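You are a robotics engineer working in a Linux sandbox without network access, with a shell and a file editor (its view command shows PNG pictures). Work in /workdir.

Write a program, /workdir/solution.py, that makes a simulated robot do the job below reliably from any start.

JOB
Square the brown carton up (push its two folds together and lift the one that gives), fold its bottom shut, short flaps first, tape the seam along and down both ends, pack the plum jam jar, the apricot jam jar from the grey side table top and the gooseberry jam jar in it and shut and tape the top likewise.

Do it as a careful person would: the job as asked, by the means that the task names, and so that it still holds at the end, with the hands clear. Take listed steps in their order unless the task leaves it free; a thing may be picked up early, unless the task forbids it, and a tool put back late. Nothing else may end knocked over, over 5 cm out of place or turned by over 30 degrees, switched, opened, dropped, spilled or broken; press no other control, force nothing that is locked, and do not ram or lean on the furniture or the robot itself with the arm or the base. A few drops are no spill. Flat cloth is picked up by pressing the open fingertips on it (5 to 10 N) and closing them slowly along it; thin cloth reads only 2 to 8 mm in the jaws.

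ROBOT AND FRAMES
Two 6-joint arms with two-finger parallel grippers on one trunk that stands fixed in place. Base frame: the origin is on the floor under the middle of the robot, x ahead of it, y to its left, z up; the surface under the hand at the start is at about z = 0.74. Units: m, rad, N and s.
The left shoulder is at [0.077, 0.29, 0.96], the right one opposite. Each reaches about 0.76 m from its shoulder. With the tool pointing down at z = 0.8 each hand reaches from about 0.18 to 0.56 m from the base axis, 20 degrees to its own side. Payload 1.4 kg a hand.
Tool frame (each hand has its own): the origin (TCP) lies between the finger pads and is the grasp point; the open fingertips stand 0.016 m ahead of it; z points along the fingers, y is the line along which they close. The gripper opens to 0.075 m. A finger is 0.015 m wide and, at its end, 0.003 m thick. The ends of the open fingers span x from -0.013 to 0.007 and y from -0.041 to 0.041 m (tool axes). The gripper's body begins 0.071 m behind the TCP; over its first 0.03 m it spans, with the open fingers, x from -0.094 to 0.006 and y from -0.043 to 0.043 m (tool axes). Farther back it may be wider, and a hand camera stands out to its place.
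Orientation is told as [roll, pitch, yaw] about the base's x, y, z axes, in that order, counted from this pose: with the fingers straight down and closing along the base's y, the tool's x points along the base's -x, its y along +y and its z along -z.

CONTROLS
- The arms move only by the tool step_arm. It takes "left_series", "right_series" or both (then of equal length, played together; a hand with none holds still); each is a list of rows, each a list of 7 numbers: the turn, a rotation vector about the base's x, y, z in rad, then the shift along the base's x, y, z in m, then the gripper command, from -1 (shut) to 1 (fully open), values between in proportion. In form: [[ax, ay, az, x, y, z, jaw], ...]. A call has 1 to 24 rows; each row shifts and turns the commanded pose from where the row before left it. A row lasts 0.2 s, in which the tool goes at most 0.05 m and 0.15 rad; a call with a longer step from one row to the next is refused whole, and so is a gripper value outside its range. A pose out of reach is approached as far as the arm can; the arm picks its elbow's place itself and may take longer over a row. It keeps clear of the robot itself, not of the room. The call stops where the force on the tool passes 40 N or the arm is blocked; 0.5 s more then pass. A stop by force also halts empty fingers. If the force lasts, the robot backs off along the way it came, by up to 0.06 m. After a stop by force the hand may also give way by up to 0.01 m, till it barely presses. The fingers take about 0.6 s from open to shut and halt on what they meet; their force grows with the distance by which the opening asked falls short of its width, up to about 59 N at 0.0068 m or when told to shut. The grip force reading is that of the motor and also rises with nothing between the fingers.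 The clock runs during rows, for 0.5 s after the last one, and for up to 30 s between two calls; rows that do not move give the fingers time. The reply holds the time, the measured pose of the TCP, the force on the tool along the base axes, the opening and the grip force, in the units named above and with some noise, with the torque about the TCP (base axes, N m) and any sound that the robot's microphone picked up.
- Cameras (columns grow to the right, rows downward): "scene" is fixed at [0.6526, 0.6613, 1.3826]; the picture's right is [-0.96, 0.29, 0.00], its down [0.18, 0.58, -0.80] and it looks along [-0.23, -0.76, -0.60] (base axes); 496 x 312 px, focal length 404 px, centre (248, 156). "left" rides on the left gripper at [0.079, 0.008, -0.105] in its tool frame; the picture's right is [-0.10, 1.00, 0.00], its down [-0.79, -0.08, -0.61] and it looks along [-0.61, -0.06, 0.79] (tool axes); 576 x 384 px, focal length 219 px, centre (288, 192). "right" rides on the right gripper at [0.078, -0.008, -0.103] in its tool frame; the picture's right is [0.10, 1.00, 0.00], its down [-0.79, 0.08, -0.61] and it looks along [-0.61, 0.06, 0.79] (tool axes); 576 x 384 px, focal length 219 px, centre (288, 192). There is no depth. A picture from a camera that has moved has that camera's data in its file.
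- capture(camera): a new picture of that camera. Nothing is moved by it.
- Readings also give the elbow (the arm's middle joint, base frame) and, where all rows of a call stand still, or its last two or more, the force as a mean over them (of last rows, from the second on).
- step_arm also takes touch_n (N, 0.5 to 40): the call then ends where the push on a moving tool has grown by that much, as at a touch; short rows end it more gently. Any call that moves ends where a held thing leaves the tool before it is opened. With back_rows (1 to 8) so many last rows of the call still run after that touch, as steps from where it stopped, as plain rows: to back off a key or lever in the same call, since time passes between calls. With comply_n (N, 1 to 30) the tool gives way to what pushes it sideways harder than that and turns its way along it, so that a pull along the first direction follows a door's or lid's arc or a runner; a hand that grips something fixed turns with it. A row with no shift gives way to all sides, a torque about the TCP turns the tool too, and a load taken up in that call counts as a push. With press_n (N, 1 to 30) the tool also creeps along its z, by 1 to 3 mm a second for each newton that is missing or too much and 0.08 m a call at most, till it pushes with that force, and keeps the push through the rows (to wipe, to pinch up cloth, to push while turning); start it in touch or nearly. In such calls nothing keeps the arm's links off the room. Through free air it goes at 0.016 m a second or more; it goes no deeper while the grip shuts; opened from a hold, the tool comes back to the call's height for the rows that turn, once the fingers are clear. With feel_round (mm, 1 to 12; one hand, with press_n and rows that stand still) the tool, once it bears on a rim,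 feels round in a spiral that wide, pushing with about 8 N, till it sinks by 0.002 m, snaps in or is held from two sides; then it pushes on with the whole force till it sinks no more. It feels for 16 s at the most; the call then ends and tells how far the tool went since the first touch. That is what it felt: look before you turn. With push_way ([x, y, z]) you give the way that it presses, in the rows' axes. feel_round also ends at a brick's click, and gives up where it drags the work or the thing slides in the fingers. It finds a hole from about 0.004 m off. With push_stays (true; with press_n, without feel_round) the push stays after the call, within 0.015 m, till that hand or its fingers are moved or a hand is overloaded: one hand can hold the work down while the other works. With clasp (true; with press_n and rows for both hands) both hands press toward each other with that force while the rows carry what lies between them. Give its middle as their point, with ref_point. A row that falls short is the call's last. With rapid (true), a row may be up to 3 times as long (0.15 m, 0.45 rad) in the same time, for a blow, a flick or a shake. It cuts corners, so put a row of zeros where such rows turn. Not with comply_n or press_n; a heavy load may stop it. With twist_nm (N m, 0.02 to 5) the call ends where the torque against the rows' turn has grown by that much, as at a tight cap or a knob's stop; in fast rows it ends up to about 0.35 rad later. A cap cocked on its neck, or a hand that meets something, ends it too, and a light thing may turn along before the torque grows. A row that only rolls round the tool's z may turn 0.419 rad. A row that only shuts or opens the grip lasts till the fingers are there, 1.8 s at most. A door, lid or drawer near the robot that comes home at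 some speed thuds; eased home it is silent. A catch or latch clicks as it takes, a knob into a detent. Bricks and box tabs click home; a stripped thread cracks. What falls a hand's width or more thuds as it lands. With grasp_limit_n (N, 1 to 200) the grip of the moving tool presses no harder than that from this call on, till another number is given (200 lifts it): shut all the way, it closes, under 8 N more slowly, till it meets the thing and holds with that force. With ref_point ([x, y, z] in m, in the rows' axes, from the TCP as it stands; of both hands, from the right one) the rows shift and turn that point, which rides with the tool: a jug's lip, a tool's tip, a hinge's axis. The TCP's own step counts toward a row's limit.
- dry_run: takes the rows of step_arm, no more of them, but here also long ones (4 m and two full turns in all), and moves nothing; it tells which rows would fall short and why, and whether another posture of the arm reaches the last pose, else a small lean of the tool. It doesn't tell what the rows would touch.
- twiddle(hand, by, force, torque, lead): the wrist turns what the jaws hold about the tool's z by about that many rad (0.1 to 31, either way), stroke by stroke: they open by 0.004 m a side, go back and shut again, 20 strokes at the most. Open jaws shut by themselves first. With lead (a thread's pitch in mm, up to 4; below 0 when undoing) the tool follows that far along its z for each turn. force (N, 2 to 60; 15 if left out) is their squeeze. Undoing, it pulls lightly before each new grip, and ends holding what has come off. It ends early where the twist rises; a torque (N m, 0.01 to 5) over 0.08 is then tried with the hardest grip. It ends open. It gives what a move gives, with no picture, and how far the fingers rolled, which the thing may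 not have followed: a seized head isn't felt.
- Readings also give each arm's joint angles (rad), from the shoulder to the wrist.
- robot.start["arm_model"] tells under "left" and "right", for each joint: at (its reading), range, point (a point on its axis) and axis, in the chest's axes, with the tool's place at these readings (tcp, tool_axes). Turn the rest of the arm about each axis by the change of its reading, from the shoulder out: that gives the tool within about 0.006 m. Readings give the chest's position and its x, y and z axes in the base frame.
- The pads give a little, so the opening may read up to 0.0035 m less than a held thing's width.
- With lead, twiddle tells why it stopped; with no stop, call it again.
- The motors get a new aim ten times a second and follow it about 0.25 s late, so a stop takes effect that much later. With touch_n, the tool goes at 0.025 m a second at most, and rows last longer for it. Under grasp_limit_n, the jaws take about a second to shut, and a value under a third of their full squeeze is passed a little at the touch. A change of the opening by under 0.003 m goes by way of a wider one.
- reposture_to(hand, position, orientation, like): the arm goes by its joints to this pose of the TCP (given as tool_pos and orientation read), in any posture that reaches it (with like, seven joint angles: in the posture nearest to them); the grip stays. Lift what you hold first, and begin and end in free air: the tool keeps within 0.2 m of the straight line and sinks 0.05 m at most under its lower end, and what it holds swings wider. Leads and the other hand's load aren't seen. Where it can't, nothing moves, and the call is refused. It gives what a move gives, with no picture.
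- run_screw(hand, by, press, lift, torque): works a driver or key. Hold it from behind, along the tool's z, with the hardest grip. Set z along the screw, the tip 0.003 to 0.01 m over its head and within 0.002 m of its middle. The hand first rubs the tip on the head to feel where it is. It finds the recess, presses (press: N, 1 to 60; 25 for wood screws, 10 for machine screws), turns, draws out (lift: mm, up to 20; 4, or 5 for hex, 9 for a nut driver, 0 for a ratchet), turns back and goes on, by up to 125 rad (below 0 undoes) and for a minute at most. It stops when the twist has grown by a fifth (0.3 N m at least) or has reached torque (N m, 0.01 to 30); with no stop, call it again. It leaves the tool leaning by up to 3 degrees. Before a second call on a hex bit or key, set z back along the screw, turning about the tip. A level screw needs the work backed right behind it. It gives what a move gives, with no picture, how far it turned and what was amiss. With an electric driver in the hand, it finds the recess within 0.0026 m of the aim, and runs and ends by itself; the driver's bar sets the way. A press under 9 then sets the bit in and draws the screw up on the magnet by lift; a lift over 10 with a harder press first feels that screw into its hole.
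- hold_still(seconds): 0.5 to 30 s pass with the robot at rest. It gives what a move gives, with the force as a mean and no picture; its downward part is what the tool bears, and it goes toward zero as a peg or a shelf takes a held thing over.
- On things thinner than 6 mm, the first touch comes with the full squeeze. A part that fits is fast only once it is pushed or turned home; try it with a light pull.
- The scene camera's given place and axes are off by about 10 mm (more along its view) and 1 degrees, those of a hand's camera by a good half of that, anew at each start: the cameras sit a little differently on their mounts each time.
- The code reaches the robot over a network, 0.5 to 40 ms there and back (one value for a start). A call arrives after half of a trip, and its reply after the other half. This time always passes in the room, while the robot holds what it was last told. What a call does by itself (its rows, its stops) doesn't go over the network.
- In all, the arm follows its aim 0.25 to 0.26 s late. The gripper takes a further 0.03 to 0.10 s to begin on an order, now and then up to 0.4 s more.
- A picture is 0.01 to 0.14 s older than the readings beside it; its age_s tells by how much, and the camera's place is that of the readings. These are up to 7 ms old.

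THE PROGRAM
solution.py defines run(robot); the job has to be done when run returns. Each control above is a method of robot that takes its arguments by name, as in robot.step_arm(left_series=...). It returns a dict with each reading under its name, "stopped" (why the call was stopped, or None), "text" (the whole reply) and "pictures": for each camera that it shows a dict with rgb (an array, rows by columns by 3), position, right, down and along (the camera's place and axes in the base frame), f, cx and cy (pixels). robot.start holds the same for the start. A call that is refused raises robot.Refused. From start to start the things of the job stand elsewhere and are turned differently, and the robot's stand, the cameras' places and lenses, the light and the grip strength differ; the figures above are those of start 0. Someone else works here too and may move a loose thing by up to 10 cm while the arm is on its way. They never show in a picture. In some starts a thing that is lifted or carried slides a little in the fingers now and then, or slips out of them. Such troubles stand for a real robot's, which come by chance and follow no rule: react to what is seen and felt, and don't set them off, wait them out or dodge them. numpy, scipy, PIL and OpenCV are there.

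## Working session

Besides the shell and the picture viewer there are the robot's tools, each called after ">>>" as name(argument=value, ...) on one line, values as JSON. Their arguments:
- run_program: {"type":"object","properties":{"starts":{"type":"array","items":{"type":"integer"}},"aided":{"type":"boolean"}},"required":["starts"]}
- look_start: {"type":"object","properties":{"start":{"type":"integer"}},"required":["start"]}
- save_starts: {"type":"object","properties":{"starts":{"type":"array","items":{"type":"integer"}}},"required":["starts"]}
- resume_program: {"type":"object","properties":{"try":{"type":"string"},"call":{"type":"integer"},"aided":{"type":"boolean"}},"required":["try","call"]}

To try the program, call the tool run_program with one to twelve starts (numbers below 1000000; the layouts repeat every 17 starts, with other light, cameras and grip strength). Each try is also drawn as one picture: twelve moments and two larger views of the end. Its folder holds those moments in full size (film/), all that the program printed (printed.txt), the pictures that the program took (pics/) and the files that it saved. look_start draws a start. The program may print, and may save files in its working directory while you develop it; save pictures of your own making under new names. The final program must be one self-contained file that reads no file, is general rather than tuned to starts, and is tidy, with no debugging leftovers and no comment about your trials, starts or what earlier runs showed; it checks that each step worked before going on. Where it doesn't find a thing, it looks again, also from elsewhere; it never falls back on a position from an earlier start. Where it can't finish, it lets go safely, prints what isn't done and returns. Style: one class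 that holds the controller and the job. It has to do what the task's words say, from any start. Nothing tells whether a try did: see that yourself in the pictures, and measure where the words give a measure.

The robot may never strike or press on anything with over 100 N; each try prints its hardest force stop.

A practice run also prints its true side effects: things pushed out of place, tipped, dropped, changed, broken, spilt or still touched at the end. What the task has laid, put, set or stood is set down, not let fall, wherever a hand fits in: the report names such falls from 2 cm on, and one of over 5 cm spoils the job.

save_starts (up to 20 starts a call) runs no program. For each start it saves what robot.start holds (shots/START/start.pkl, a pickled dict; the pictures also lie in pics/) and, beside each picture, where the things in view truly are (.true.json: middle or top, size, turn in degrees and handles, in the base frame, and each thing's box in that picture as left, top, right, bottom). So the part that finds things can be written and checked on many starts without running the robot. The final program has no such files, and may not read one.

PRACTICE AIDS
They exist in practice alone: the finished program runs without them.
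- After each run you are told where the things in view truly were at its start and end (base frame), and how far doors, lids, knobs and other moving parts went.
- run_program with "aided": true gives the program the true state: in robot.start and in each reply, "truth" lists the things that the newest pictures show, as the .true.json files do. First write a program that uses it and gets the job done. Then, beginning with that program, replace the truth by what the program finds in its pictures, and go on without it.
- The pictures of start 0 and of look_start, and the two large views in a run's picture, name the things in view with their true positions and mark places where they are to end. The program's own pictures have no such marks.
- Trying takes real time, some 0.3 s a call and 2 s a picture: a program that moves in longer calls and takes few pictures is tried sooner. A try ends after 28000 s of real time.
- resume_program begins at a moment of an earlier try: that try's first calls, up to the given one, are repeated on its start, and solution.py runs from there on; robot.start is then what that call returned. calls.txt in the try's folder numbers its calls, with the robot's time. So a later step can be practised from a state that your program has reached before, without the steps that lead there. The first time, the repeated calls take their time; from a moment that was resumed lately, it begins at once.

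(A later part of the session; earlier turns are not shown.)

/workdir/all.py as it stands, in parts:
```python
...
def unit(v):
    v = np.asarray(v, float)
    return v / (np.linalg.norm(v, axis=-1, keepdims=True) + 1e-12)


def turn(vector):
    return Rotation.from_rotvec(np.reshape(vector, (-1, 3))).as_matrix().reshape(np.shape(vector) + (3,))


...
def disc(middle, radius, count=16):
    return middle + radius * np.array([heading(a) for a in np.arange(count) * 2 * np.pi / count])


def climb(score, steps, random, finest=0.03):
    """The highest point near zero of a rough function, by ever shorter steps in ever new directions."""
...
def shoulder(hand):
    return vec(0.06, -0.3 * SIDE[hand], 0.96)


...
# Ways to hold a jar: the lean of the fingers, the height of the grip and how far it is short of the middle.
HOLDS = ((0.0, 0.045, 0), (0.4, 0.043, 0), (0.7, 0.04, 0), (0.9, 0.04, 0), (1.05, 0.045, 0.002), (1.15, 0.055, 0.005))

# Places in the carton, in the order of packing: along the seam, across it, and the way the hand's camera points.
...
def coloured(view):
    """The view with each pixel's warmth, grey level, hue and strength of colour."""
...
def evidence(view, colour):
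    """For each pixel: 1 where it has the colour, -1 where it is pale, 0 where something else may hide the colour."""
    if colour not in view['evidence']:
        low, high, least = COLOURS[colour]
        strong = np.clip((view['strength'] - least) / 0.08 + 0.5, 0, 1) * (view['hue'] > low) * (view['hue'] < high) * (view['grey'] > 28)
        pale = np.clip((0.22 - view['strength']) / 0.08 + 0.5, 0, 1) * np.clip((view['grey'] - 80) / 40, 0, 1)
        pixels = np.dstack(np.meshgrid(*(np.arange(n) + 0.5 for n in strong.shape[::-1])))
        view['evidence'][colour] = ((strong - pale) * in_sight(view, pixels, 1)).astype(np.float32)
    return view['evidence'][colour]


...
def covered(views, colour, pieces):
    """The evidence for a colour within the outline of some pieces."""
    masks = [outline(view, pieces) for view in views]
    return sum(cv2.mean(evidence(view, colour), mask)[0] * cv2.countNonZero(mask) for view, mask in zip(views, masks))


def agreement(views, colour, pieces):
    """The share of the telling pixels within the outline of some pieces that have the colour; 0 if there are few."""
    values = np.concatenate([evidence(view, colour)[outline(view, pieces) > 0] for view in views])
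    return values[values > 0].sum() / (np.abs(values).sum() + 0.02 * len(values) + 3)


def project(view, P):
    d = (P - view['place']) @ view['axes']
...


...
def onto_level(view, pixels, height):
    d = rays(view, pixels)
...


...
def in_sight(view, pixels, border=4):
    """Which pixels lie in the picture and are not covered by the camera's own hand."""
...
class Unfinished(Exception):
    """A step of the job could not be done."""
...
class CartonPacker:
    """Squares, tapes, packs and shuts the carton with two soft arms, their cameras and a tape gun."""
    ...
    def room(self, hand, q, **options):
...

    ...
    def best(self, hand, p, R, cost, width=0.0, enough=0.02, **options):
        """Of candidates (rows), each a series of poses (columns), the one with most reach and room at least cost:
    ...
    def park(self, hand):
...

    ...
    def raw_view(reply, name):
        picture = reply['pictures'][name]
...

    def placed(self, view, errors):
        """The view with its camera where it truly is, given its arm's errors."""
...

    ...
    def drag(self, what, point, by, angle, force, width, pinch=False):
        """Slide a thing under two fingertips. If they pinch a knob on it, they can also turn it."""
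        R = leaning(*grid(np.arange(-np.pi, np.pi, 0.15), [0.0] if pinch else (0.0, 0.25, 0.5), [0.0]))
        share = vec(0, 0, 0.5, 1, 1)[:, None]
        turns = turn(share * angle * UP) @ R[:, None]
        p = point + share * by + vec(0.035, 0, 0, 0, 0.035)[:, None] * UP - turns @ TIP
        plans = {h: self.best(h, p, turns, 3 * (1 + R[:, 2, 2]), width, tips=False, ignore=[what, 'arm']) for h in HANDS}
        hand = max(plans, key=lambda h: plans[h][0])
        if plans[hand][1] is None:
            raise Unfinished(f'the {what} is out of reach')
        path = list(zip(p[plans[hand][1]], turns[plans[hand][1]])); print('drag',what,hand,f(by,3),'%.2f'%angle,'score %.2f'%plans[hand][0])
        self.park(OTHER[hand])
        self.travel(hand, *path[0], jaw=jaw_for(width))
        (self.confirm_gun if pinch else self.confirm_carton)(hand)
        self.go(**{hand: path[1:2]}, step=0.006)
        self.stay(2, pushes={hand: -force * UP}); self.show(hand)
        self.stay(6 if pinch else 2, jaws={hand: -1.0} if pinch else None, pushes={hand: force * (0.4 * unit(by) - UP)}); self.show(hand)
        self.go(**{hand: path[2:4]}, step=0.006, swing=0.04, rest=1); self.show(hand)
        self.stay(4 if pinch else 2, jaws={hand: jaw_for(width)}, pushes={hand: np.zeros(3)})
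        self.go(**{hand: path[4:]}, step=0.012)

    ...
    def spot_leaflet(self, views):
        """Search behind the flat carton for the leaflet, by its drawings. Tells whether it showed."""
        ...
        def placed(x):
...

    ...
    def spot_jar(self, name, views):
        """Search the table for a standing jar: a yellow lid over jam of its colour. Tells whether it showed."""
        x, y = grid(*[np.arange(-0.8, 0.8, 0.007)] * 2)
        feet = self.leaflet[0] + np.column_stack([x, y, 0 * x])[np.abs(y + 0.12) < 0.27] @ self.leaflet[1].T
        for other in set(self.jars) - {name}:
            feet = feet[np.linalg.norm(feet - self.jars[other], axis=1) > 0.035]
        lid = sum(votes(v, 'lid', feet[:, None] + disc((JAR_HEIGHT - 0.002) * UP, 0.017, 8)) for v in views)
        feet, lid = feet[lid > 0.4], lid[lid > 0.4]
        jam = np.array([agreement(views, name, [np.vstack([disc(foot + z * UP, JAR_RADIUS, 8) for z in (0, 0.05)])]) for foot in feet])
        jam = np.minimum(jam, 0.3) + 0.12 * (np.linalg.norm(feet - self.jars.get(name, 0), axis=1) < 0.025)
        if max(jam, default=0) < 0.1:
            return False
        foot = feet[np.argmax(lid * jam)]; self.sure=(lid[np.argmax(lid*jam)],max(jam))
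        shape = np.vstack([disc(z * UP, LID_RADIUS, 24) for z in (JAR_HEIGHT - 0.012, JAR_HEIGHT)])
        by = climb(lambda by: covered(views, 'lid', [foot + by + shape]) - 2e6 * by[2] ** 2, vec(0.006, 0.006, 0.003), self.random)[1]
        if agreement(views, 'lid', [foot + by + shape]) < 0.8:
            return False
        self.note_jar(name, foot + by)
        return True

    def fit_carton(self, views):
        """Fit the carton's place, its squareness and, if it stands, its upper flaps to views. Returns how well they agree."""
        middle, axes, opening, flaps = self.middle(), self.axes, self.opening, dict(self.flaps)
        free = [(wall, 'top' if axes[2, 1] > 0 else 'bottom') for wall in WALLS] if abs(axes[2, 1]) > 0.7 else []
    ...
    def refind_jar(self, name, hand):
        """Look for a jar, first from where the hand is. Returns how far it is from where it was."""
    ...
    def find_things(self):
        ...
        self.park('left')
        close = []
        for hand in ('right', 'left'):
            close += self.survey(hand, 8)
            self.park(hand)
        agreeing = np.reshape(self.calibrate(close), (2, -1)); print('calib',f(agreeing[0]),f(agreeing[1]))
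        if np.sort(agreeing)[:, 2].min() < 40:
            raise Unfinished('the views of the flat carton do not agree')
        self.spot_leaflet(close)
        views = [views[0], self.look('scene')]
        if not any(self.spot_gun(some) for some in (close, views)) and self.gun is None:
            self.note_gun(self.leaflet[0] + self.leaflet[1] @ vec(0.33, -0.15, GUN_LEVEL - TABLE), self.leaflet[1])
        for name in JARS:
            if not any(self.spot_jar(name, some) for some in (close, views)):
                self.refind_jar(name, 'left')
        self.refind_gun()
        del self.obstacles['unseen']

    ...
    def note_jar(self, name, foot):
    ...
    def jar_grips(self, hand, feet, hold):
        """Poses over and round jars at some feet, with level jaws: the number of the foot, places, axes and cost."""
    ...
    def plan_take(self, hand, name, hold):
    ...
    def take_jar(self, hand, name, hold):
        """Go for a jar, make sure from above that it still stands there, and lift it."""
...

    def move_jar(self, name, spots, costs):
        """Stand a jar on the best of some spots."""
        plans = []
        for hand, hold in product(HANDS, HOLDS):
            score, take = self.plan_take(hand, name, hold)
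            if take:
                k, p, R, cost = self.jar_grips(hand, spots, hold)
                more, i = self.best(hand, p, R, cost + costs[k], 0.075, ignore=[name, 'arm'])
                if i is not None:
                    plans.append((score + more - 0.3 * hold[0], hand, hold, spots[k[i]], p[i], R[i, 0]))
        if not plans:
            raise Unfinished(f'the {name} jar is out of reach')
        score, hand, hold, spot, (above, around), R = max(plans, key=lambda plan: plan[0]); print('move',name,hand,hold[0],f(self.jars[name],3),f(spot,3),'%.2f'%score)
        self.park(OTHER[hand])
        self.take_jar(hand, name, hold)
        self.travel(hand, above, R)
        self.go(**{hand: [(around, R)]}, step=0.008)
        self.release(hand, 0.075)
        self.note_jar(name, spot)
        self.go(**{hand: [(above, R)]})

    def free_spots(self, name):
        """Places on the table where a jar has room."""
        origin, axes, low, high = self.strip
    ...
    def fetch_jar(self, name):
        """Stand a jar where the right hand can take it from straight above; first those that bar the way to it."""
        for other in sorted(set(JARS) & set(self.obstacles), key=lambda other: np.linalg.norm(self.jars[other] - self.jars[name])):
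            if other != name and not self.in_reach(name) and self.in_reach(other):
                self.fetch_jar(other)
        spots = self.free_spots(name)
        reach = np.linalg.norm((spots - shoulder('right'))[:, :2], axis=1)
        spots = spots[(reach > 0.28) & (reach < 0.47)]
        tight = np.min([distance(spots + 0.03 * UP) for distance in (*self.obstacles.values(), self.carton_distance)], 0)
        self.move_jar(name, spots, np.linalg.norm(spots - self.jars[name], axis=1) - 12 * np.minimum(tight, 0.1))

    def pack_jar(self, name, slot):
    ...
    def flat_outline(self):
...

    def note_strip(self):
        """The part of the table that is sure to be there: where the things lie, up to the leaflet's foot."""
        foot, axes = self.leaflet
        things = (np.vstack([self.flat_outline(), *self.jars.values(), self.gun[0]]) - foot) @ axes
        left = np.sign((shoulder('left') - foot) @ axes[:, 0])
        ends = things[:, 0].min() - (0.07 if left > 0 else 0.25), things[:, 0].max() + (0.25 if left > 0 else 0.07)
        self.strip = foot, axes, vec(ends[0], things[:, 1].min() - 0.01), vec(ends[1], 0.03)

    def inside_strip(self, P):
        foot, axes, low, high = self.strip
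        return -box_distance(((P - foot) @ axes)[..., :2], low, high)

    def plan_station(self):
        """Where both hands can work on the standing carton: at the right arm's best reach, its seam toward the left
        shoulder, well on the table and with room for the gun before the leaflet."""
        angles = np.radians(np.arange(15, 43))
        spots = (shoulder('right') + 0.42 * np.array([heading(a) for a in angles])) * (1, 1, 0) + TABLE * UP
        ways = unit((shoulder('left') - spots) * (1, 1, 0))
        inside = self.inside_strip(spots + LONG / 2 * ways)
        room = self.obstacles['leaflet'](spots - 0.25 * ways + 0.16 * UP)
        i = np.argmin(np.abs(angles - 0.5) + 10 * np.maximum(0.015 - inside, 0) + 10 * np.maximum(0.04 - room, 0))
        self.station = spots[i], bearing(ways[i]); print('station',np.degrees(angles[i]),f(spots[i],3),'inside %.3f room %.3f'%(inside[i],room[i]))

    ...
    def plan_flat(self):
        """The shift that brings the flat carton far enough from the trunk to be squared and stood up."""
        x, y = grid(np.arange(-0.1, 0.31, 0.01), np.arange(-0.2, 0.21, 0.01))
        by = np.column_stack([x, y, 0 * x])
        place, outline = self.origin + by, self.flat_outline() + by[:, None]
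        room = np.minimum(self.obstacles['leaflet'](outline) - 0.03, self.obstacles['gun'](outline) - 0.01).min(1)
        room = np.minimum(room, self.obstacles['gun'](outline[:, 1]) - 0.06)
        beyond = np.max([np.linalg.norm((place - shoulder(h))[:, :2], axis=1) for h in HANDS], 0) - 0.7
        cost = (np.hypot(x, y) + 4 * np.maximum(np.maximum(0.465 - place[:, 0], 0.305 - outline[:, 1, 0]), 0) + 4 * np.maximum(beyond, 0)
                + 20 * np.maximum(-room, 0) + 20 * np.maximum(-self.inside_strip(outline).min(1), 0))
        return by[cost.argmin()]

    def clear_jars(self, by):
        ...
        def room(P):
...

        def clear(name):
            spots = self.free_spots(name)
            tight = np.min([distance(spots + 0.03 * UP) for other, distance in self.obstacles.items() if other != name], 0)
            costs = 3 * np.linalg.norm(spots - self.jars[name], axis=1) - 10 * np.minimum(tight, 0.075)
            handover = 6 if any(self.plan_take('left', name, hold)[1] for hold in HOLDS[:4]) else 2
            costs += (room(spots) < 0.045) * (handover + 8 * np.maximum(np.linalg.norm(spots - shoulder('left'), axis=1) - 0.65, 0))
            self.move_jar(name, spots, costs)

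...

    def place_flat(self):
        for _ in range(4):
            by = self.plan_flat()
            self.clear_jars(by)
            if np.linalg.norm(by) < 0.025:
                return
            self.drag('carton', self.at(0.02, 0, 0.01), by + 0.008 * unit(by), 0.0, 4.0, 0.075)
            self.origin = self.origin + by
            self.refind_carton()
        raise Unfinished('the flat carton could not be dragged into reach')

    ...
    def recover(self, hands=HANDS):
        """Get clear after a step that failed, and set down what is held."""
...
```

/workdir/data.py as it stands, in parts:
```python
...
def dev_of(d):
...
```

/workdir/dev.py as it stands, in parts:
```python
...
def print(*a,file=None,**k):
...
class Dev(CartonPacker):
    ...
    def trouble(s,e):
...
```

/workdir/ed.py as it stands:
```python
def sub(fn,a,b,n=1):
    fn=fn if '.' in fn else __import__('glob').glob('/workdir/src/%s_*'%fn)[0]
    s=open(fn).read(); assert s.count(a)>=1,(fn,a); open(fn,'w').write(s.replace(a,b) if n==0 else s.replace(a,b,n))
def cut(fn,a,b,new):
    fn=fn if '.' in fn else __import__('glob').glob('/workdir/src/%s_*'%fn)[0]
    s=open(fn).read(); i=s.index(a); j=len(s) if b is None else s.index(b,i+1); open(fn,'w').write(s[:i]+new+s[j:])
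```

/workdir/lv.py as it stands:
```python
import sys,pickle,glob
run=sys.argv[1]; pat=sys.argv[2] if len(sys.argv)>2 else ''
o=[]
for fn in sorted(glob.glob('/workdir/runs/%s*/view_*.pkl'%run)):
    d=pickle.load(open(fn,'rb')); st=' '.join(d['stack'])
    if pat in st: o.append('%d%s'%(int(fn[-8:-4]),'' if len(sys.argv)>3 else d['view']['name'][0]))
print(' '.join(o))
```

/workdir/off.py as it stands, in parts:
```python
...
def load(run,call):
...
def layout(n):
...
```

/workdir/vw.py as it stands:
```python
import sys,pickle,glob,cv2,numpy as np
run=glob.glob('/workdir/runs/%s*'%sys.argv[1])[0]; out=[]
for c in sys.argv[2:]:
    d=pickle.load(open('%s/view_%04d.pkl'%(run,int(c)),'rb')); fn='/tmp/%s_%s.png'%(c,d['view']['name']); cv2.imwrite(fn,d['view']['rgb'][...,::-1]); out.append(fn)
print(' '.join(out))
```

```bash
cd /workdir; for n in 3 5 6 10; do echo == $n; grep -v "slid\|truth\|feel\|sunk\|^spot\|^calib\|gun\|^Trying\|^gauge\|lw:2\|  fit" runs/073_start$n/log.txt | cut -c1-150 | head -36; done
```

```text
== 3
     leaflet err (-1,-20,0) 1.0
     leaflet err (30,-33,0) 3.5
[56]      jar plum False (0.00,0.00)
[56]      jar plum True (2.00,0.20) err(-13,-14,0) tilt 0 
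[56]      jar apricot False (0.00,0.00)
[56]      jar apricot True (2.00,0.30) err(-18,-14,0) tilt 0 
[56]      jar gooseberry False (0.00,0.00)
[56]      jar gooseberry True (2.00,0.30) err(-11,-17,0) tilt 0 
CK calibrated call 60 t 125 cpu 24
station 14.999999999999998 (0.466,-0.191,0.740) inside -0.009 room 0.061
[71] |r tip(-344.0,124.1,53.4) e(-1.1,0.4,-0.6) r0 F(0.1,-0.1,-4.2) w50.0
[72] |r tip(-343.8,123.4,53.6) e(-0.9,-0.3,-0.4) r0 F(-1.0,-1.1,-4.3) w27.0
[73] |r tip(-383.0,80.5,53.7) e(1.0,0.5,-0.3) r1 F(-1.3,-1.3,-3.6) w27.0
move apricot right 0.9 (0.729,-0.254,0.740) (0.634,-0.001,0.740) 2.87
[84]      jar apricot True (1.00,0.42) err(-1,3,-6) tilt 0 
[87]      jar apricot True (0.82,0.42) err(6,1,-6) tilt 0 
!87 the apricot jar has been moved @take_jar<move_jar<clear
[94]      jar apricot True (1.00,0.42) err(1,0,-3) tilt 0 
move apricot right 1.05 (0.747,-0.240,0.737) (0.670,0.002,0.740) 1.72
[98]      jar apricot True (0.87,0.42) err(2,0,-7) tilt 0 
[101] |r tip(256.6,203.1,35.3) e(0.9,3.3,2.3) r1 F(-0.4,-0.6,0.2) w49.8
[102] |r tip(241.7,189.5,38.7) e(-4.0,-1.5,-9.7) r1 F(-0.4,-0.4,1.2) w49.8
move plum right 1.15 (0.667,-0.159,0.740) (0.767,-0.152,0.740) 1.77
[111]      jar plum True (0.88,0.42) err(-31,-4,-1) tilt 0 
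[114]      jar plum True (0.78,0.42) err(-25,2,-2) tilt 0 
[117] |r tip(262.7,64.1,49.5) e(0.5,0.9,0.6) r0 F(-0.5,-0.6,0.5) w43.0
!117 the fingers missed the plum jar @take_jar<move_jar<clear
[124]      jar plum True (0.98,0.42) err(-39,-2,0) tilt 0 
move plum right 1.15 (0.641,-0.142,0.740) (0.767,-0.152,0.740) 1.66
[128]      jar plum True (0.93,0.42) err(-35,1,-1) tilt 0 
[131] |r tip(259.2,54.6,51.5) e(1.1,1.4,1.4) r0 F(-1.6,-0.9,1.1) w0.0
!131 the fingers missed the plum jar @take_jar<move_jar<clear
[138]      jar plum True (0.95,0.42) err(-40,-3,0) tilt 0 
move plum right 1.15 (0.644,-0.134,0.740) (0.767,-0.152,0.740) 1.69
[142]      jar plum True (0.98,0.42) err(-32,1,-1) tilt 0 
[145] |r tip(269.2,51.8,50.3) e(-0.1,0.6,0.4) r0 F(-0.1,-0.1,0.1) w0.0
== 5
     leaflet err (1,-17,0) 4.1
     leaflet err (178,9,0) 27.1
[55]      jar plum False (0.47,0.18)
[55]      jar plum True (2.00,0.30) err(-10,-8,0) tilt 0 
[55]      jar apricot True (0.61,0.30) err(-22,-18,2) tilt 0 
[55]      jar gooseberry False (0.61,0.16)
[55]      jar gooseberry True (2.00,0.30) err(-6,-15,1) tilt 0 
CK calibrated call 59 t 114 cpu 25
station 29.000000000000004 (0.427,-0.096,0.740) inside 0.163 room 0.050
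[70] |r tip(-306.3,54.8,53.1) e(0.0,-2.6,-0.9) r0 F(0.0,0.1,-2.9) w49.9
[71] |r tip(-307.1,54.2,53.0) e(-0.8,-3.2,-1.0) r0 F(-1.0,-1.1,-3.5) w27.3
[72] |r tip(-343.7,10.9,53.0) e(2.0,-1.2,-1.0) r1 F(-1.3,-1.4,-2.4) w26.9
move plum right 0.9 (0.541,-0.242,0.740) (0.559,0.113,0.740) 2.57
[83]      jar plum True (0.97,0.42) err(3,3,-5) tilt 0 
[86]      jar plum True (1.00,0.42) err(5,3,-5) tilt 0 
[90] |r tip(221.2,132.7,28.1) e(0.5,1.4,0.6) r0 F(-0.2,-0.2,0.5) w49.5
[91] |r tip(207.2,120.5,45.0) e(-2.6,-1.3,-5.1) r1 F(-0.6,-0.6,1.8) w49.5
move gooseberry left 0.9 (0.604,-0.068,0.741) (0.502,0.183,0.740) 2.77
[102]      jar gooseberry True (0.75,0.42) err(0,0,-6) tilt 0 
[105]      jar gooseberry True (0.79,0.42) err(2,3,-6) tilt 0 
[108] |l tip(384.5,58.5,25.5) e(-0.4,-0.1,-0.6) r0 F(0.2,0.8,-0.5) w49.9
[109] |l tip(381.4,40.2,39.9) e(-1.3,-4.1,-8.8) r1 F(0.2,0.6,0.3) w49.9
   [113] STOP stopped in row 4 (left hand): the arm was blocked (hand on something outside); the commanded pose is now the measured one
      gaps left {} (0.34,0.49,2.18,-0.93,1.48,-0.02)
      gaps right {} (-0.46,0.05,1.75,1.42,1.62,-0.40)
!113 a move was cut short: stopped in row 4 (left hand): the arm was blocke @stay<release<move_jar<clear
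[120]      jar gooseberry False (0.00,0.00) err(-51,-228,-1) tilt 90 
[126]      jar gooseberry False (0.00,0.00) err(-51,-228,-1) tilt 90 
   [127] STOP stopped in row 24 (left hand): the arm was blocked (hand on something outside); the commanded pose is now the measured one
      gaps left {} (0.09,1.14,0.85,0.60,0.20,1.80)
      gaps right {} (0.24,0.49,1.45,0.73,1.45,-0.28)
!127 a move was cut short: stopped in row 24 (left hand): the arm was block @travel<look_at<seek<refind_jar
[134]      jar gooseberry False (0.00,0.00) err(-51,-228,-1) tilt 90 
[140]      jar gooseberry False (0.00,0.00) err(-51,-228,-1) tilt 90 
[143]      jar gooseberry False (0.00,0.00) err(-51,-228,-1) tilt 90 
   [144] STOP stopped in row 3 (left hand): the arm was blocked; the commanded pose is now the measured one
== 6
     leaflet err (7,-9,0) 1.6
     leaflet err (149,-15,0) 20.6
[57]      jar plum False (1.00,0.30)
[57]      jar plum True (2.00,0.30) err(-12,-18,0) tilt 0 
[57]      jar apricot False (0.50,0.30)
[57]      jar apricot True (0.82,0.30) err(-16,-23,1) tilt 0 
[57]      jar gooseberry False (1.00,0.30)
[57]      jar gooseberry True (2.00,0.30) err(-16,-16,0) tilt 0 
CK calibrated call 61 t 117 cpu 24
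station 41.0 (0.377,-0.024,0.740) inside 0.156 room 0.040
[72] |r tip(-347.3,173.7,57.7) e(0.7,-0.4,3.7) r0 F(0.3,0.8,-7.3) w50.0
[73] |r tip(-349.2,176.3,57.2) e(-1.2,2.2,3.2) r1 F(0.3,0.2,-6.3) w27.2
[74] |r tip(-348.0,177.5,57.2) e(0.0,3.3,3.2) r2 F(0.1,-0.1,-7.1) w27.0
move apricot left 0.9 (0.598,-0.095,0.741) (0.527,0.161,0.740) 2.88
[86]      jar apricot True (1.00,0.30) err(-6,5,-4) tilt 0 
[89]      jar apricot True (1.00,0.42) err(-3,6,-5) tilt 0 
[93] |l tip(297.5,210.9,26.9) e(-1.4,1.4,-0.3) r0 F(-0.1,-1.0,0.4) w50.0
[94] |l tip(294.6,189.0,39.5) e(-2.4,-6.3,-10.4) r1 F(-0.1,-1.1,1.8) w50.0
move gooseberry right 0.4 (0.480,-0.132,0.740) (0.422,-0.093,0.740) -2.38
[103]      jar gooseberry True (1.00,0.42) err(0,2,-2) tilt 0 
[106]      jar gooseberry True (1.00,0.42) err(1,-1,-2) tilt 0 
[110] |r tip(194.3,145.8,27.8) e(1.4,-0.5,-0.1) r0 F(0.4,0.4,-1.5) w50.0
[111] |r tip(181.8,140.2,47.5) e(-3.0,-2.1,-5.9) r1 F(-0.1,0.2,1.1) w50.0
move gooseberry right 0.0 (0.422,-0.093,0.740) (0.422,-0.093,0.740) -2.05
[120]      jar gooseberry True (1.00,0.42) err(-1,0,-1) tilt 0 
[123] |r tip(150.8,69.0,27.9) e(0.2,-0.4,-0.4) r0 F(0.0,-0.1,-0.3) w50.0
[124] |r tip(146.7,68.1,50.1) e(-1.0,-0.2,-4.3) r1 F(0.2,-0.1,1.1) w50.0
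move gooseberry right 0.0 (0.422,-0.093,0.740) (0.422,-0.093,0.740) -2.05
[133]      jar gooseberry True (1.00,0.42) err(-1,0,0) tilt 0 
[136] |r tip(153.6,71.6,28.4) e(-0.3,0.1,-0.8) r0 F(0.0,-0.1,0.7) w50.0
[137] |r tip(149.0,70.7,51.7) e(-2.0,0.2,-3.5) r1 F(0.3,-0.1,0.7) w50.0
move gooseberry right 0.0 (0.422,-0.093,0.740) (0.422,-0.093,0.740) -2.05
[146]      jar gooseberry True (1.00,0.42) err(-1,-1,1) tilt 0 
[149] |r tip(153.3,72.6,30.0) e(-0.4,0.7,0.1) r0 F(0.1,-0.2,-0.2) w50.0
[150] |r tip(148.9,71.2,53.3) e(-1.9,0.3,-2.6) r1 F(0.3,-0.1,0.1) w50.0
move gooseberry right 0.0 (0.422,-0.093,0.740) (0.422,-0.093,0.740) -2.05
== 10
     leaflet err (-11,-36,0) 3.7
     leaflet err (17,3,0) 6.8
[57]      jar plum False (1.73,0.30)
[57]      jar plum True (2.00,0.30) err(-21,9,0) tilt 0 
[57]      jar apricot False (0.91,0.30)
[57]      jar apricot True (2.00,0.30) err(-16,2,0) tilt 0 
[57]      jar gooseberry False (0.00,0.00)
[57]      jar gooseberry True (2.00,0.30) err(-22,5,2) tilt 0 
CK calibrated call 61 t 127 cpu 27
station 14.999999999999998 (0.466,-0.191,0.740) inside 0.013 room 0.084
[72] |r tip(-345.5,123.4,53.3) e(-0.6,-1.6,-0.7) r0 F(0.1,0.0,-3.0) w49.9
[73] |r tip(-348.3,123.2,53.4) e(-3.3,-1.8,-0.6) r0 F(-0.8,1.3,-4.2) w27.0
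[74] |r tip(-369.3,146.0,53.0) e(-2.8,0.4,-1.0) r1 F(-0.9,0.9,-3.6) w27.0
[85] |r tip(-364.6,153.7,53.4) e(-0.3,-0.7,-0.6) r0 F(0.0,0.0,-3.9) w50.1
[86] |r tip(-365.5,151.6,52.9) e(-1.1,-2.8,-1.1) r0 F(-0.4,-1.4,-3.8) w27.0
[87] |r tip(-384.7,88.4,53.3) e(-0.4,-2.0,-0.7) r0 F(-0.4,-1.3,-4.0) w27.0
move gooseberry right 0.9 (0.730,-0.169,0.742) (0.720,-0.117,0.740) 2.93
[98]      jar gooseberry True (1.00,0.30) err(-3,2,-2) tilt 0 
!98 the gooseberry jar has been moved @take_jar<move_jar<clear
[105]      jar gooseberry True (1.00,0.42) err(8,0,-3) tilt 0 
!105 the gooseberry jar is out of reach @move_jar<clear
[111]      jar gooseberry True (1.00,0.42) err(0,-2,1) tilt 0 
!111 the gooseberry jar is out of reach @move_jar<clear
[117]      jar gooseberry True (0.75,0.12) err(5,-2,-2) tilt 0 
!117 the gooseberry jar is out of reach @move_jar<clear<clear_jars<place_flat<square_up
[127]      carton True moved (0,-1,0) y (0.72,-0.69,0.00) open 2.0 
move plum right 0.9 (0.636,-0.251,0.740) (0.720,-0.117,0.740) 2.87
[131]      jar plum True (1.00,0.42) err(-1,2,-3) tilt 0 
[134]      jar plum True (1.00,0.42) err(2,0,-4) tilt 0 
[137] |r tip(183.4,150.0,29.6) e(-1.4,0.2,0.7) r1 F(0.2,-0.1,-0.3) w49.9
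[138] |r tip(175.0,136.6,47.0) e(-2.5,-0.8,-4.5) r1 F(0.0,-0.2,0.7) w49.9
move apricot right 0.7 (0.607,-0.085,0.740) (0.617,-0.005,0.740) 3.50
[147]      jar apricot True (1.00,0.42) err(1,0,-1) tilt 0 
[150]      jar apricot True (1.00,0.42) err(-1,-4,1) tilt 0 
[156] |r tip(284.2,-2.9,28.9) e(-0.5,-2.8,-1.9) r1 F(0.4,0.3,-0.2) w49.9
[157] |r tip(270.8,-11.3,48.6) e(-2.6,-5.6,-7.6) r1 F(-0.2,0.0,1.3) w49.9
```

```bash
cd /workdir; python3 mont.py 3 1.0 $(python3 vw.py 073_start3 111 114 124) $(python3 vw.py 073_start11 105 $(python3 lv.py 073_start11 confirm | grep -o '^[0-9]*' | sed -n 2p) 131); python3 lv.py 073_start11 confirm; grep -n "^\[1[01][0-9]\]\|^\[12" runs/073_start11/log.txt | cut -c1-120
```

```text
71r 118l 135l 152r 162l
34:[102]      jar gooseberry True (0.88,0.42) err(0,-3,-3) tilt 0 
35:[105]      jar gooseberry True (1.00,0.42) err(0,1,-1) tilt 0 
36:[108] |l tip(182.6,-170.7,28.9) e(0.1,-0.8,0.5) r0 F(0.0,0.0,0.0) w50.0
37:[109] |l tip(174.8,-179.6,49.4) e(-1.5,-3.3,-4.5) r1 F(-0.2,-0.2,1.4) w50.0
40:[120] |l tip(17.4,-0.9,13.8) e(-2.6,-0.8,3.9) r1 F(0.3,-0.1,-4.0) w75.0
41:[121] |l tip(20.2,-2.4,13.4) e(0.3,-2.3,3.4) r1 F(1.7,-0.6,-4.3) w75.0
42:[123] |l tip(161.0,-86.3,11.5) e(-6.7,1.9,1.5) r2 F(2.6,-1.0,-4.7) w75.0
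```

View /workdir/v/m.png

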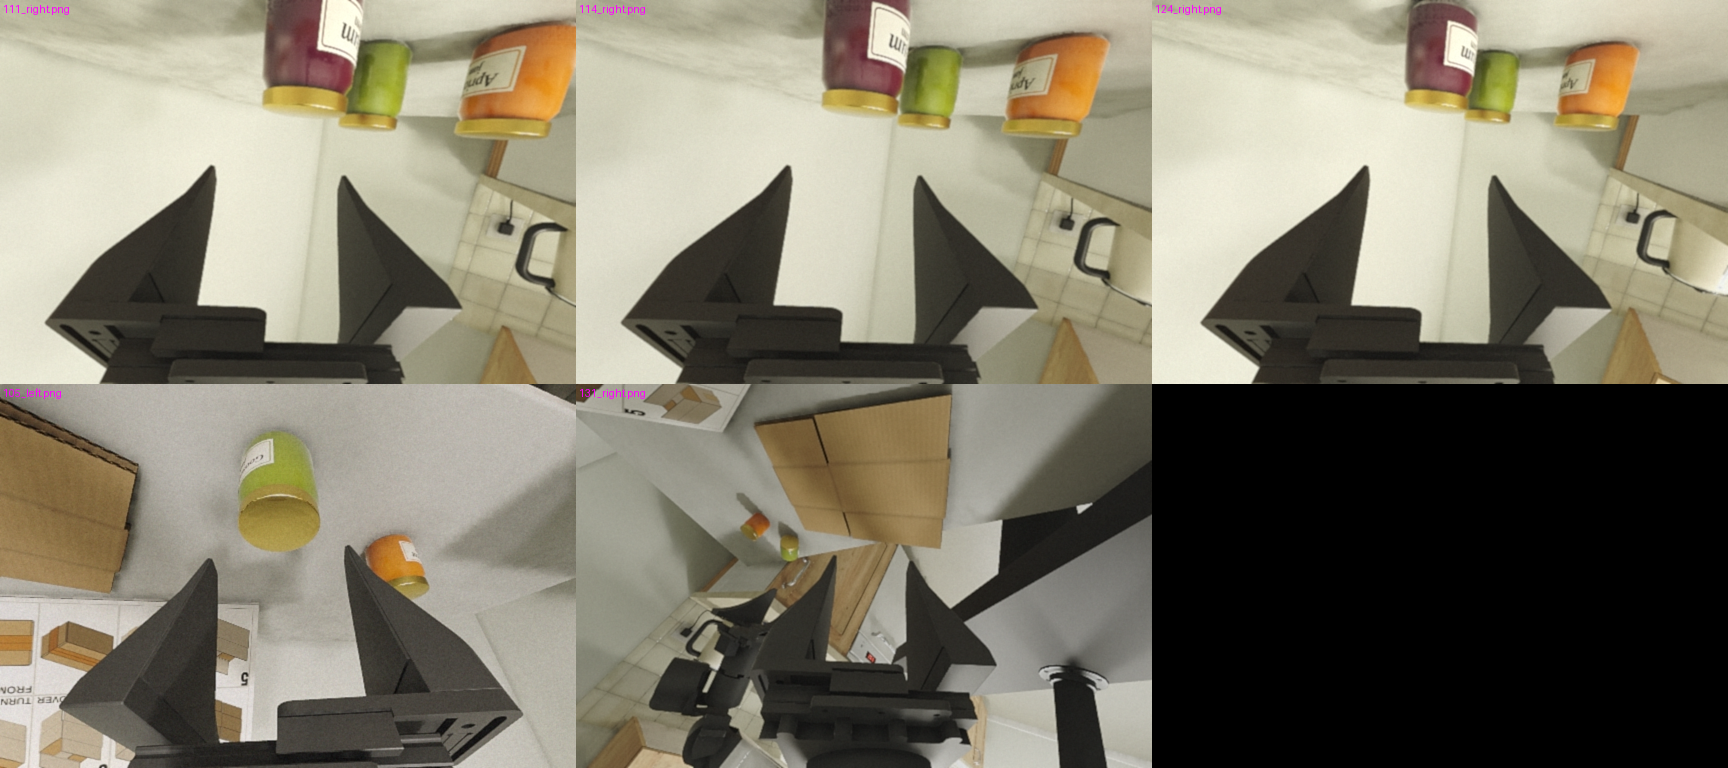

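```bash
cd /workdir; cat > t24.py <<'E'
from data import *
rows=[]
for run,call in (('073_start3',111),('073_start3',98),('073_start10',117),('073_start5',102)):
    d=pickle.load(open('runs/%s/view_%04d.pkl'%(run,call),'rb')); v=coloured(d['view'])
    e=np.dstack([np.clip(evidence(v,'apricot'),0,1),np.clip(evidence(v,'lid'),0,1),np.clip(-evidence(v,'lid'),0,1)*0.6+np.clip(evidence(v,'plum')+evidence(v,'gooseberry'),0,1)*0.25])*255
    rows.append(np.hstack([v['rgb'][:170,160:],e[:170,160:].astype(np.uint8)]))
im=np.hstack([np.vstack(rows[:2]),np.vstack(rows[2:])]); cv2.imwrite('v/m.png',im[...,::-1])
E
python3 t24.py
```

```text
(no output)
```

View /workdir/v/m.png

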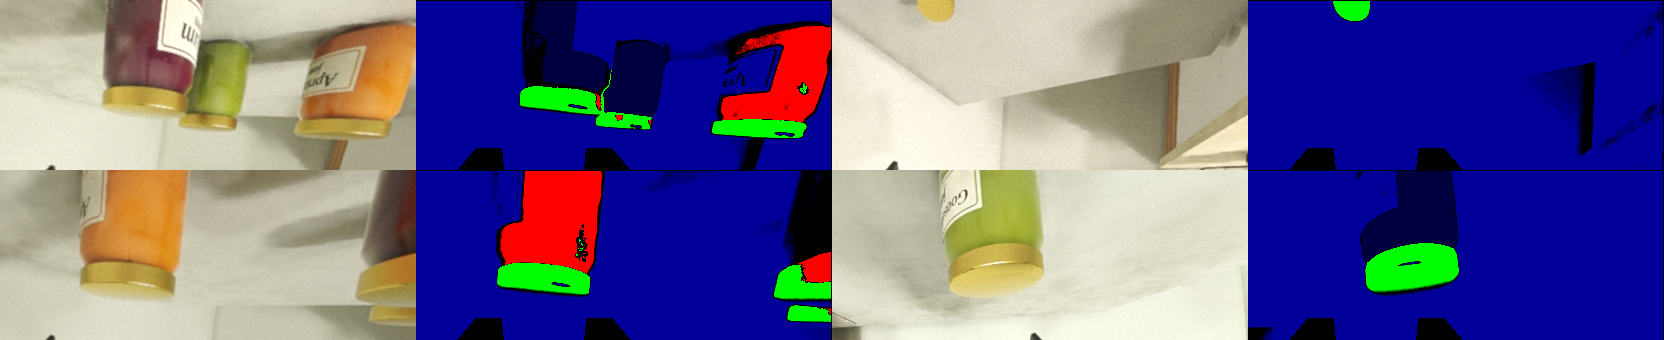

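```bash
cd /workdir; sed -n 105,122p runs/073_start11/calls.txt | cut -c1-200; ls runs/073_start11/film; python3 - <<'E'
import pickle
for c in (105,118,128,131):
    try:
        d=pickle.load(open('/workdir/runs/073_start11/view_%04d.pkl'%c,'rb')); print(c,d['T']['gooseberry jam jar'],'gooseberry jam jar' in d['seen'])
    except Exception as e: print(e)
E
```

```text
105 200.5 s capture
106 201.6 s step_arm
107 203.2 s step_arm
108 205.0 s step_arm
109 206.5 s step_arm
110 208.7 s step_arm
111 210.6 s step_arm
112 211.6 s step_arm
113 213.1 s step_arm
114 214.3 s step_arm
115 215.2 s step_arm
116 218.9 s step_arm
117 219.7 s step_arm
118 219.7 s capture
119 221.6 s step_arm
120 222.5 s step_arm
121 223.5 s step_arm
122 228.8 s step_arm
00_0s.png
01_23s.png
02_46s.png
03_68s.png
04_91s.png
05_108s.png
06_155s.png
07_182s.png
08_214s.png
09_255s.png
10_298s.png
11_365s.png
105 {'name': 'gooseberry jam jar', 'centre': [0.541, 0.09, 0.771], 'size': [0.051, 0.051, 0.062], 'yaw': -60.0, 'tilt': 0, 'foot_top_z': [0.74, 0.802]} True
118 {'name': 'gooseberry jam jar', 'centre': [0.596, 0.178, 0.766], 'size': [0.051, 0.051, 0.062], 'yaw': -5.0, 'tilt': 90, 'foot_top_z': [0.73, 0.801]} True
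128 {'name': 'gooseberry jam jar', 'centre': [0.596, 0.178, 0.766], 'size': [0.051, 0.051, 0.062], 'yaw': -5.0, 'tilt': 90, 'foot_top_z': [0.73, 0.801]} True
131 {'name': 'gooseberry jam jar', 'centre': [0.596, 0.178, 0.766], 'size': [0.051, 0.051, 0.062], 'yaw': -5.0, 'tilt': 90, 'foot_top_z': [0.73, 0.801]} True
```

View /workdir/runs/073_start11/film.png

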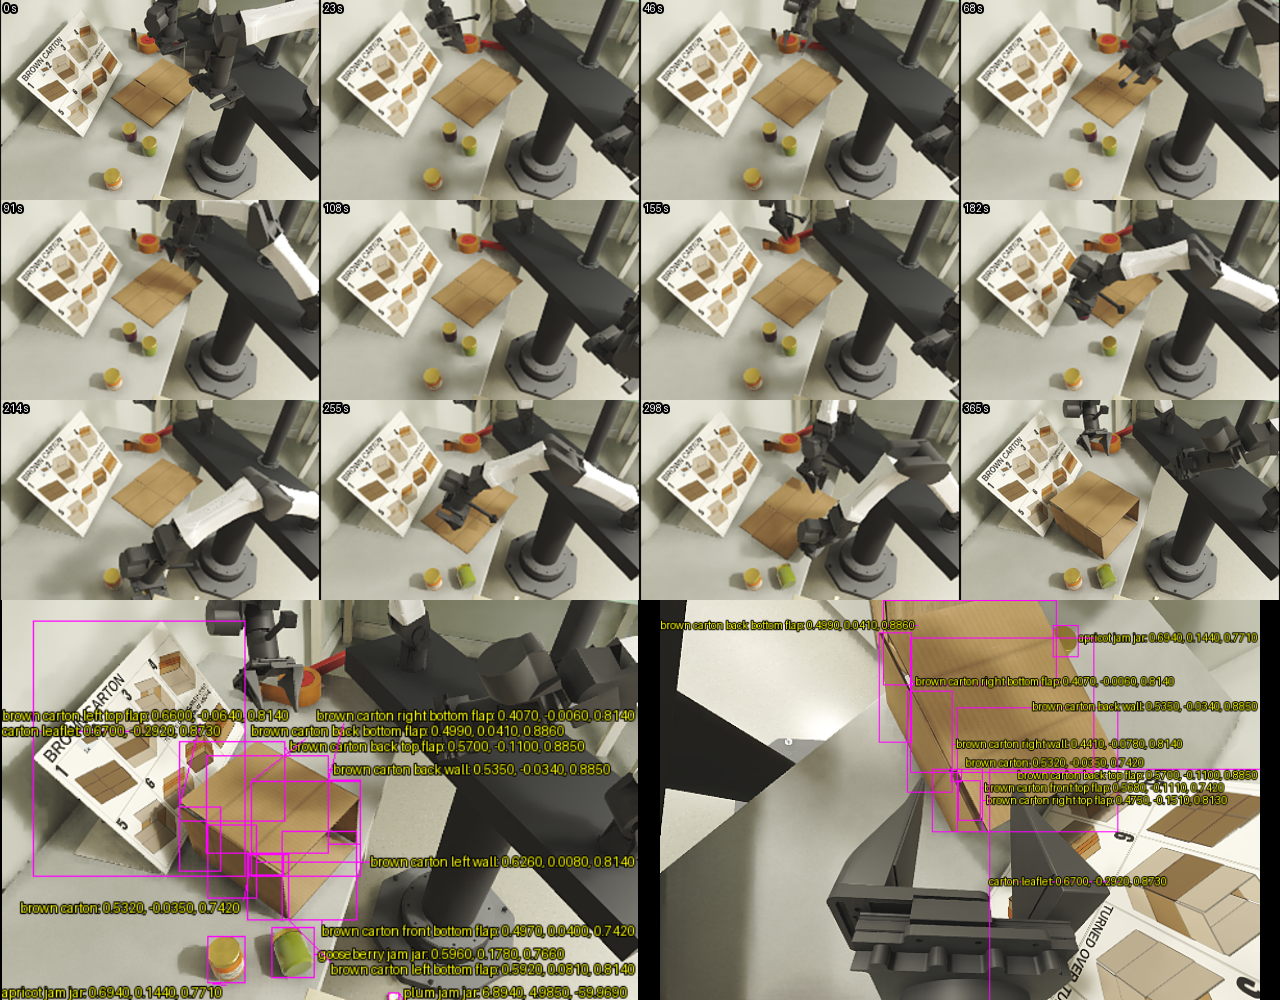

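```bash
cd /workdir; python3 - <<'E'
from ed import *
sub('ca',"        self.spot_leaflet(close)\n","        close = [self.placed(view, self.errors[view['name']]) for view in close]\n        self.spot_leaflet(close)\n")
sub('b',"""        pixels = np.dstack(np.meshgrid(*(np.arange(n) + 0.5 for n in strong.shape[::-1])))
        view['evidence'][colour] = ((strong - pale) * in_sight(view, pixels, 1)).astype(np.float32)""","""        jam = sum(np.maximum(evidence(view, name), 0) for name in JARS) if colour == 'lid' else 0
        pixels = np.dstack(np.meshgrid(*(np.arange(n) + 0.5 for n in strong.shape[::-1])))
        view['evidence'][colour] = ((strong - pale - jam) * in_sight(view, pixels, 1)).astype(np.float32)""")
cut('ca',"        shape = np.vstack([disc(z * UP, LID_RADIUS","        self.note_jar(name, foot + by)","""        shape = np.vstack([disc(z * UP, LID_RADIUS, 24) for z in (JAR_HEIGHT - 0.012, JAR_HEIGHT)])
        glancing = [v for v in views if unit(v['place'] - foot - JAR_HEIGHT * UP)[2] < 0.35]

        def score(by):
            return covered(views, 'lid', [foot + by + shape]) - covered(glancing, 'lid', [foot + by + shape[24:]]) - 2e6 * by[2] ** 2

        by = climb(score, vec(0.006, 0.006, 0.003), self.random)[1]
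        if agreement(views, 'lid', [foot + by + shape]) < (0.6 if glancing else 0.8):
            return False
""")
sub('b',"""HOLDS = ((0.0, 0.045, 0), (0.4, 0.043, 0), (0.7, 0.04, 0), (0.9, 0.04, 0), (1.05, 0.045, 0.002), (1.15, 0.055, 0.005))""",
"""HOLDS = ((0.0, 0.045, 0), (0.4, 0.043, 0), (0.7, 0.04, 0), (0.9, 0.04, 0), (1.05, 0.045, 0.002),
         (1.15, 0.055, 0.005), (1.15, 0.055, 0.012), (1.15, 0.055, 0.019))""")
cut('g',"    def move_jar","        self.park(OTHER[hand])\n        self.take_jar(hand, name, hold)",'''    def plan_move(self, name, spots, costs):
        """The best way to stand a jar on one of some spots, or None."""
        plans = []
        for hand, hold in product(HANDS, HOLDS):
            score, take = self.plan_take(hand, name, hold)
            if take and len(spots):
                k, p, R, cost = self.jar_grips(hand, spots, hold)
                more, i = self.best(hand, p, R, cost + costs[k], 0.075, ignore=[name, 'arm'])
                if i is not None:
                    plans.append((score + more - 0.3 * hold[0] - 60 * hold[2], (name, hand, hold, spots[k[i]], p[i], R[i, 0])))
        return max(plans, key=lambda plan: plan[0], default=(0, None))[1]

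    def move_jar(self, name, hand, hold, spot, places, R):
        above, around = places; print('move',name,hand,hold,f(self.jars[name],3),f(spot,3),'L',f((spot-self.leaflet[0])@self.leaflet[1],2))
''')
sub('g',"""        self.go(**{hand: [(above, R)]})

    def free_spots""","""        self.go(**{hand: [(above, R)]})
        self.refind_jar(name, hand)

    def free_spots""")
sub('g',"""        self.move_jar(name, spots, np.linalg.norm(spots - self.jars[name], axis=1) - 12 * np.minimum(tight, 0.1))
""","""        plan = self.plan_move(name, spots, np.linalg.norm(spots - self.jars[name], axis=1) - 12 * np.minimum(tight, 0.1))
        if plan is None:
            raise Unfinished(f'the {name} jar is out of reach')
        self.move_jar(*plan)
""")
cut('h',"        def clear(name):","    def place_flat",'''        def plan(name):
            spots = self.free_spots(name)
            tight = np.min([distance(spots + 0.03 * UP) for other, distance in self.obstacles.items() if other != name], 0)
            far, aside = np.linalg.norm(spots - self.jars[name], axis=1), room(spots) > 0.045
            costs = 3 * far - 10 * np.minimum(tight, 0.075) + ~aside * 2
            handing = (np.linalg.norm(spots - shoulder('left'), axis=1) < 0.65) & (far > 0.05)
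            good = aside | handing & (not any(self.plan_take('left', name, hold)[1] for hold in HOLDS[:4]))
            return self.plan_move(name, spots[good], costs[good])

        for _ in range(14):
            in_way = sorted((name for name in JARS if room(self.jars[name]) < 0.03),
                            key=lambda name: -np.linalg.norm(self.jars[name] - shoulder('left')))
            move = next(filter(None, map(plan, in_way)), None)
            if move is None:
                break
            try:
                self.move_jar(*move)
            except Unfinished as trouble:
                print(f'Trying again: {trouble}.'); self.trouble(trouble)
                self.recover()
                self.refind_jar(*move[:2])
        del zones[3]
        if min(room(foot) for foot in self.jars.values()) < 0:
            raise Unfinished('the jars could not be cleared away')

''')
cut('h',"    def note_strip","    def inside_strip",'''    def note_strip(self):
        """The part of the table that is sure to be there: where the things lie, up to the leaflet's foot."""
        foot, axes = self.leaflet
        carton = disc(self.at(-0.07, 0, 0), DEEP / 2 + FLAP)
        things = (np.vstack([carton, *(disc(jar, JAR_RADIUS) for jar in self.jars.values()), disc(self.gun[0], 0.04)]) - foot) @ axes
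        self.strip = foot, axes, things[:, :2].min(0) - (0.22, 0), vec(things[:, 0].max() + 0.03, 0.03)

''')
sub('h',"""        beyond = np.max(""","""        overhang = np.minimum(self.inside_strip(self.flat_outline()).min(), 0) - self.inside_strip(outline).min(1)
        beyond = np.max(""")
sub('h',"20 * np.maximum(-self.inside_strip(outline).min(1), 0)","20 * np.maximum(overhang, 0)")
sub('h',"inside = self.inside_strip(spots + LONG / 2 * ways)","inside = self.inside_strip(spots + LONG / 2 * ways) + 0.01")
E
cat > t25.py <<'E'
from data import *
# jar fits on recorded single views
for run in ['073_start%d'%n for n in (3,5,6,10,0,2,14)]:
    out=[]
    for fn in sorted(glob.glob('runs/%s/view_*.pkl'%run))[:60]:
        d=pickle.load(open(fn,'rb'))
        if d['stack'][-2:]!=['take_jar','refind_jar']: continue
        s=dev_of(d); s.leaflet=d['state']['leaflet']; t=d['T']['carton leaflet']; M=s.gauge[0]@turn(UP*np.radians(t['yaw'])); s.leaflet=(s.cal(vec(*t['centre'][:2],.74)-0.0965*M[:,1]),M)
        v=coloured(d['view']); tip=v['place']+v['axes']@vec(0,-0.06,0.13); name=min(JARS,key=lambda n:np.linalg.norm(s.jars[n]-tip)); ok=CartonPacker.spot_jar(s,name,[v])
        out.append('%s%s%s'%(name[0],'' if ok else '!',f((s.jars[name]-s.cal(d['T'][name+' jam jar']['centre'])+0.031*UP)*1000)))
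    P(run,' '.join(out[:14]))
E
python3 t25.py
cat > t26.py <<'E'
from data import *
ims=[]
for n in range(17):
    s=layout(n); s.note_strip(); v=s.raw_view(s.robot.start,'scene'); foot,A=s.leaflet
    x,y=np.meshgrid(np.arange(-0.75,0.55,0.0025),np.arange(0.15,-0.55,-0.0025)); px=project(v,foot+np.dstack([x,y,0*x])@A.T).astype(np.float32)
    im=cv2.remap(v['rgb'],px[...,0],px[...,1],1); T=lambda p:(int((p[0]+0.75)/0.0025),int((0.15-p[1])/0.0025))
    cv2.rectangle(im,T(s.strip[2]),T(s.strip[3]),(255,0,0),1); cv2.putText(im,str(n),(5,20),0,0.7,(255,0,255),2)
    c=foot+np.array([(-0.43,-0.6,.16),(-0.43,-0.34,.16),(-0.7,-0.34,.16)])@A.T; c=(onto_level(v,project(v,c),TABLE)-foot)@A
    cv2.polylines(im,[np.int32([T(p) for p in c])],False,(0,0,255),1); ims.append(im)
ims.append(0*im); cv2.imwrite('v/m.png',np.vstack([np.hstack(ims[i:i+3]) for i in range(0,18,3)])[...,::-1])
E
python3 t26.py
```

```text
073_start3 a(-6,2,4) a(2,0,3) a(2,0,1) p(-2,-1,1) p(0,3,0) p(-4,3,1) p(-5,3,1) p(-3,2,1) p(-10,2,2) p(-9,2,2) p(-4,3,1) p!(-32,-2,-1) g(-36,-37,1) p(-11,2,2)
073_start5 p(3,3,4) p!(3,3,-5) g(-1,1,1) g(-3,6,3) g!(-51,-228,-1)
073_start6 a(-3,4,3) a!(-6,5,-4) g(2,3,-2) g(4,0,-3) g(0,0,-1) g(0,-1,1) g(1,1,-3) g(1,0,-3) g(0,1,-2) g(0,-1,0) g(0,0,-1) g(2,0,-3) g(0,0,-3) g(1,0,-2)
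073_start10 g(4,1,5) p(1,1,5) p(1,0,5) a(12,5,-2) a(10,2,-2)
073_start0 g(-2,1,3) a(-2,-2,-1)
073_start2 p(-1,1,0) p(0,0,-2)
073_start14 a(8,3,-1) a!(1,2,-1)
```

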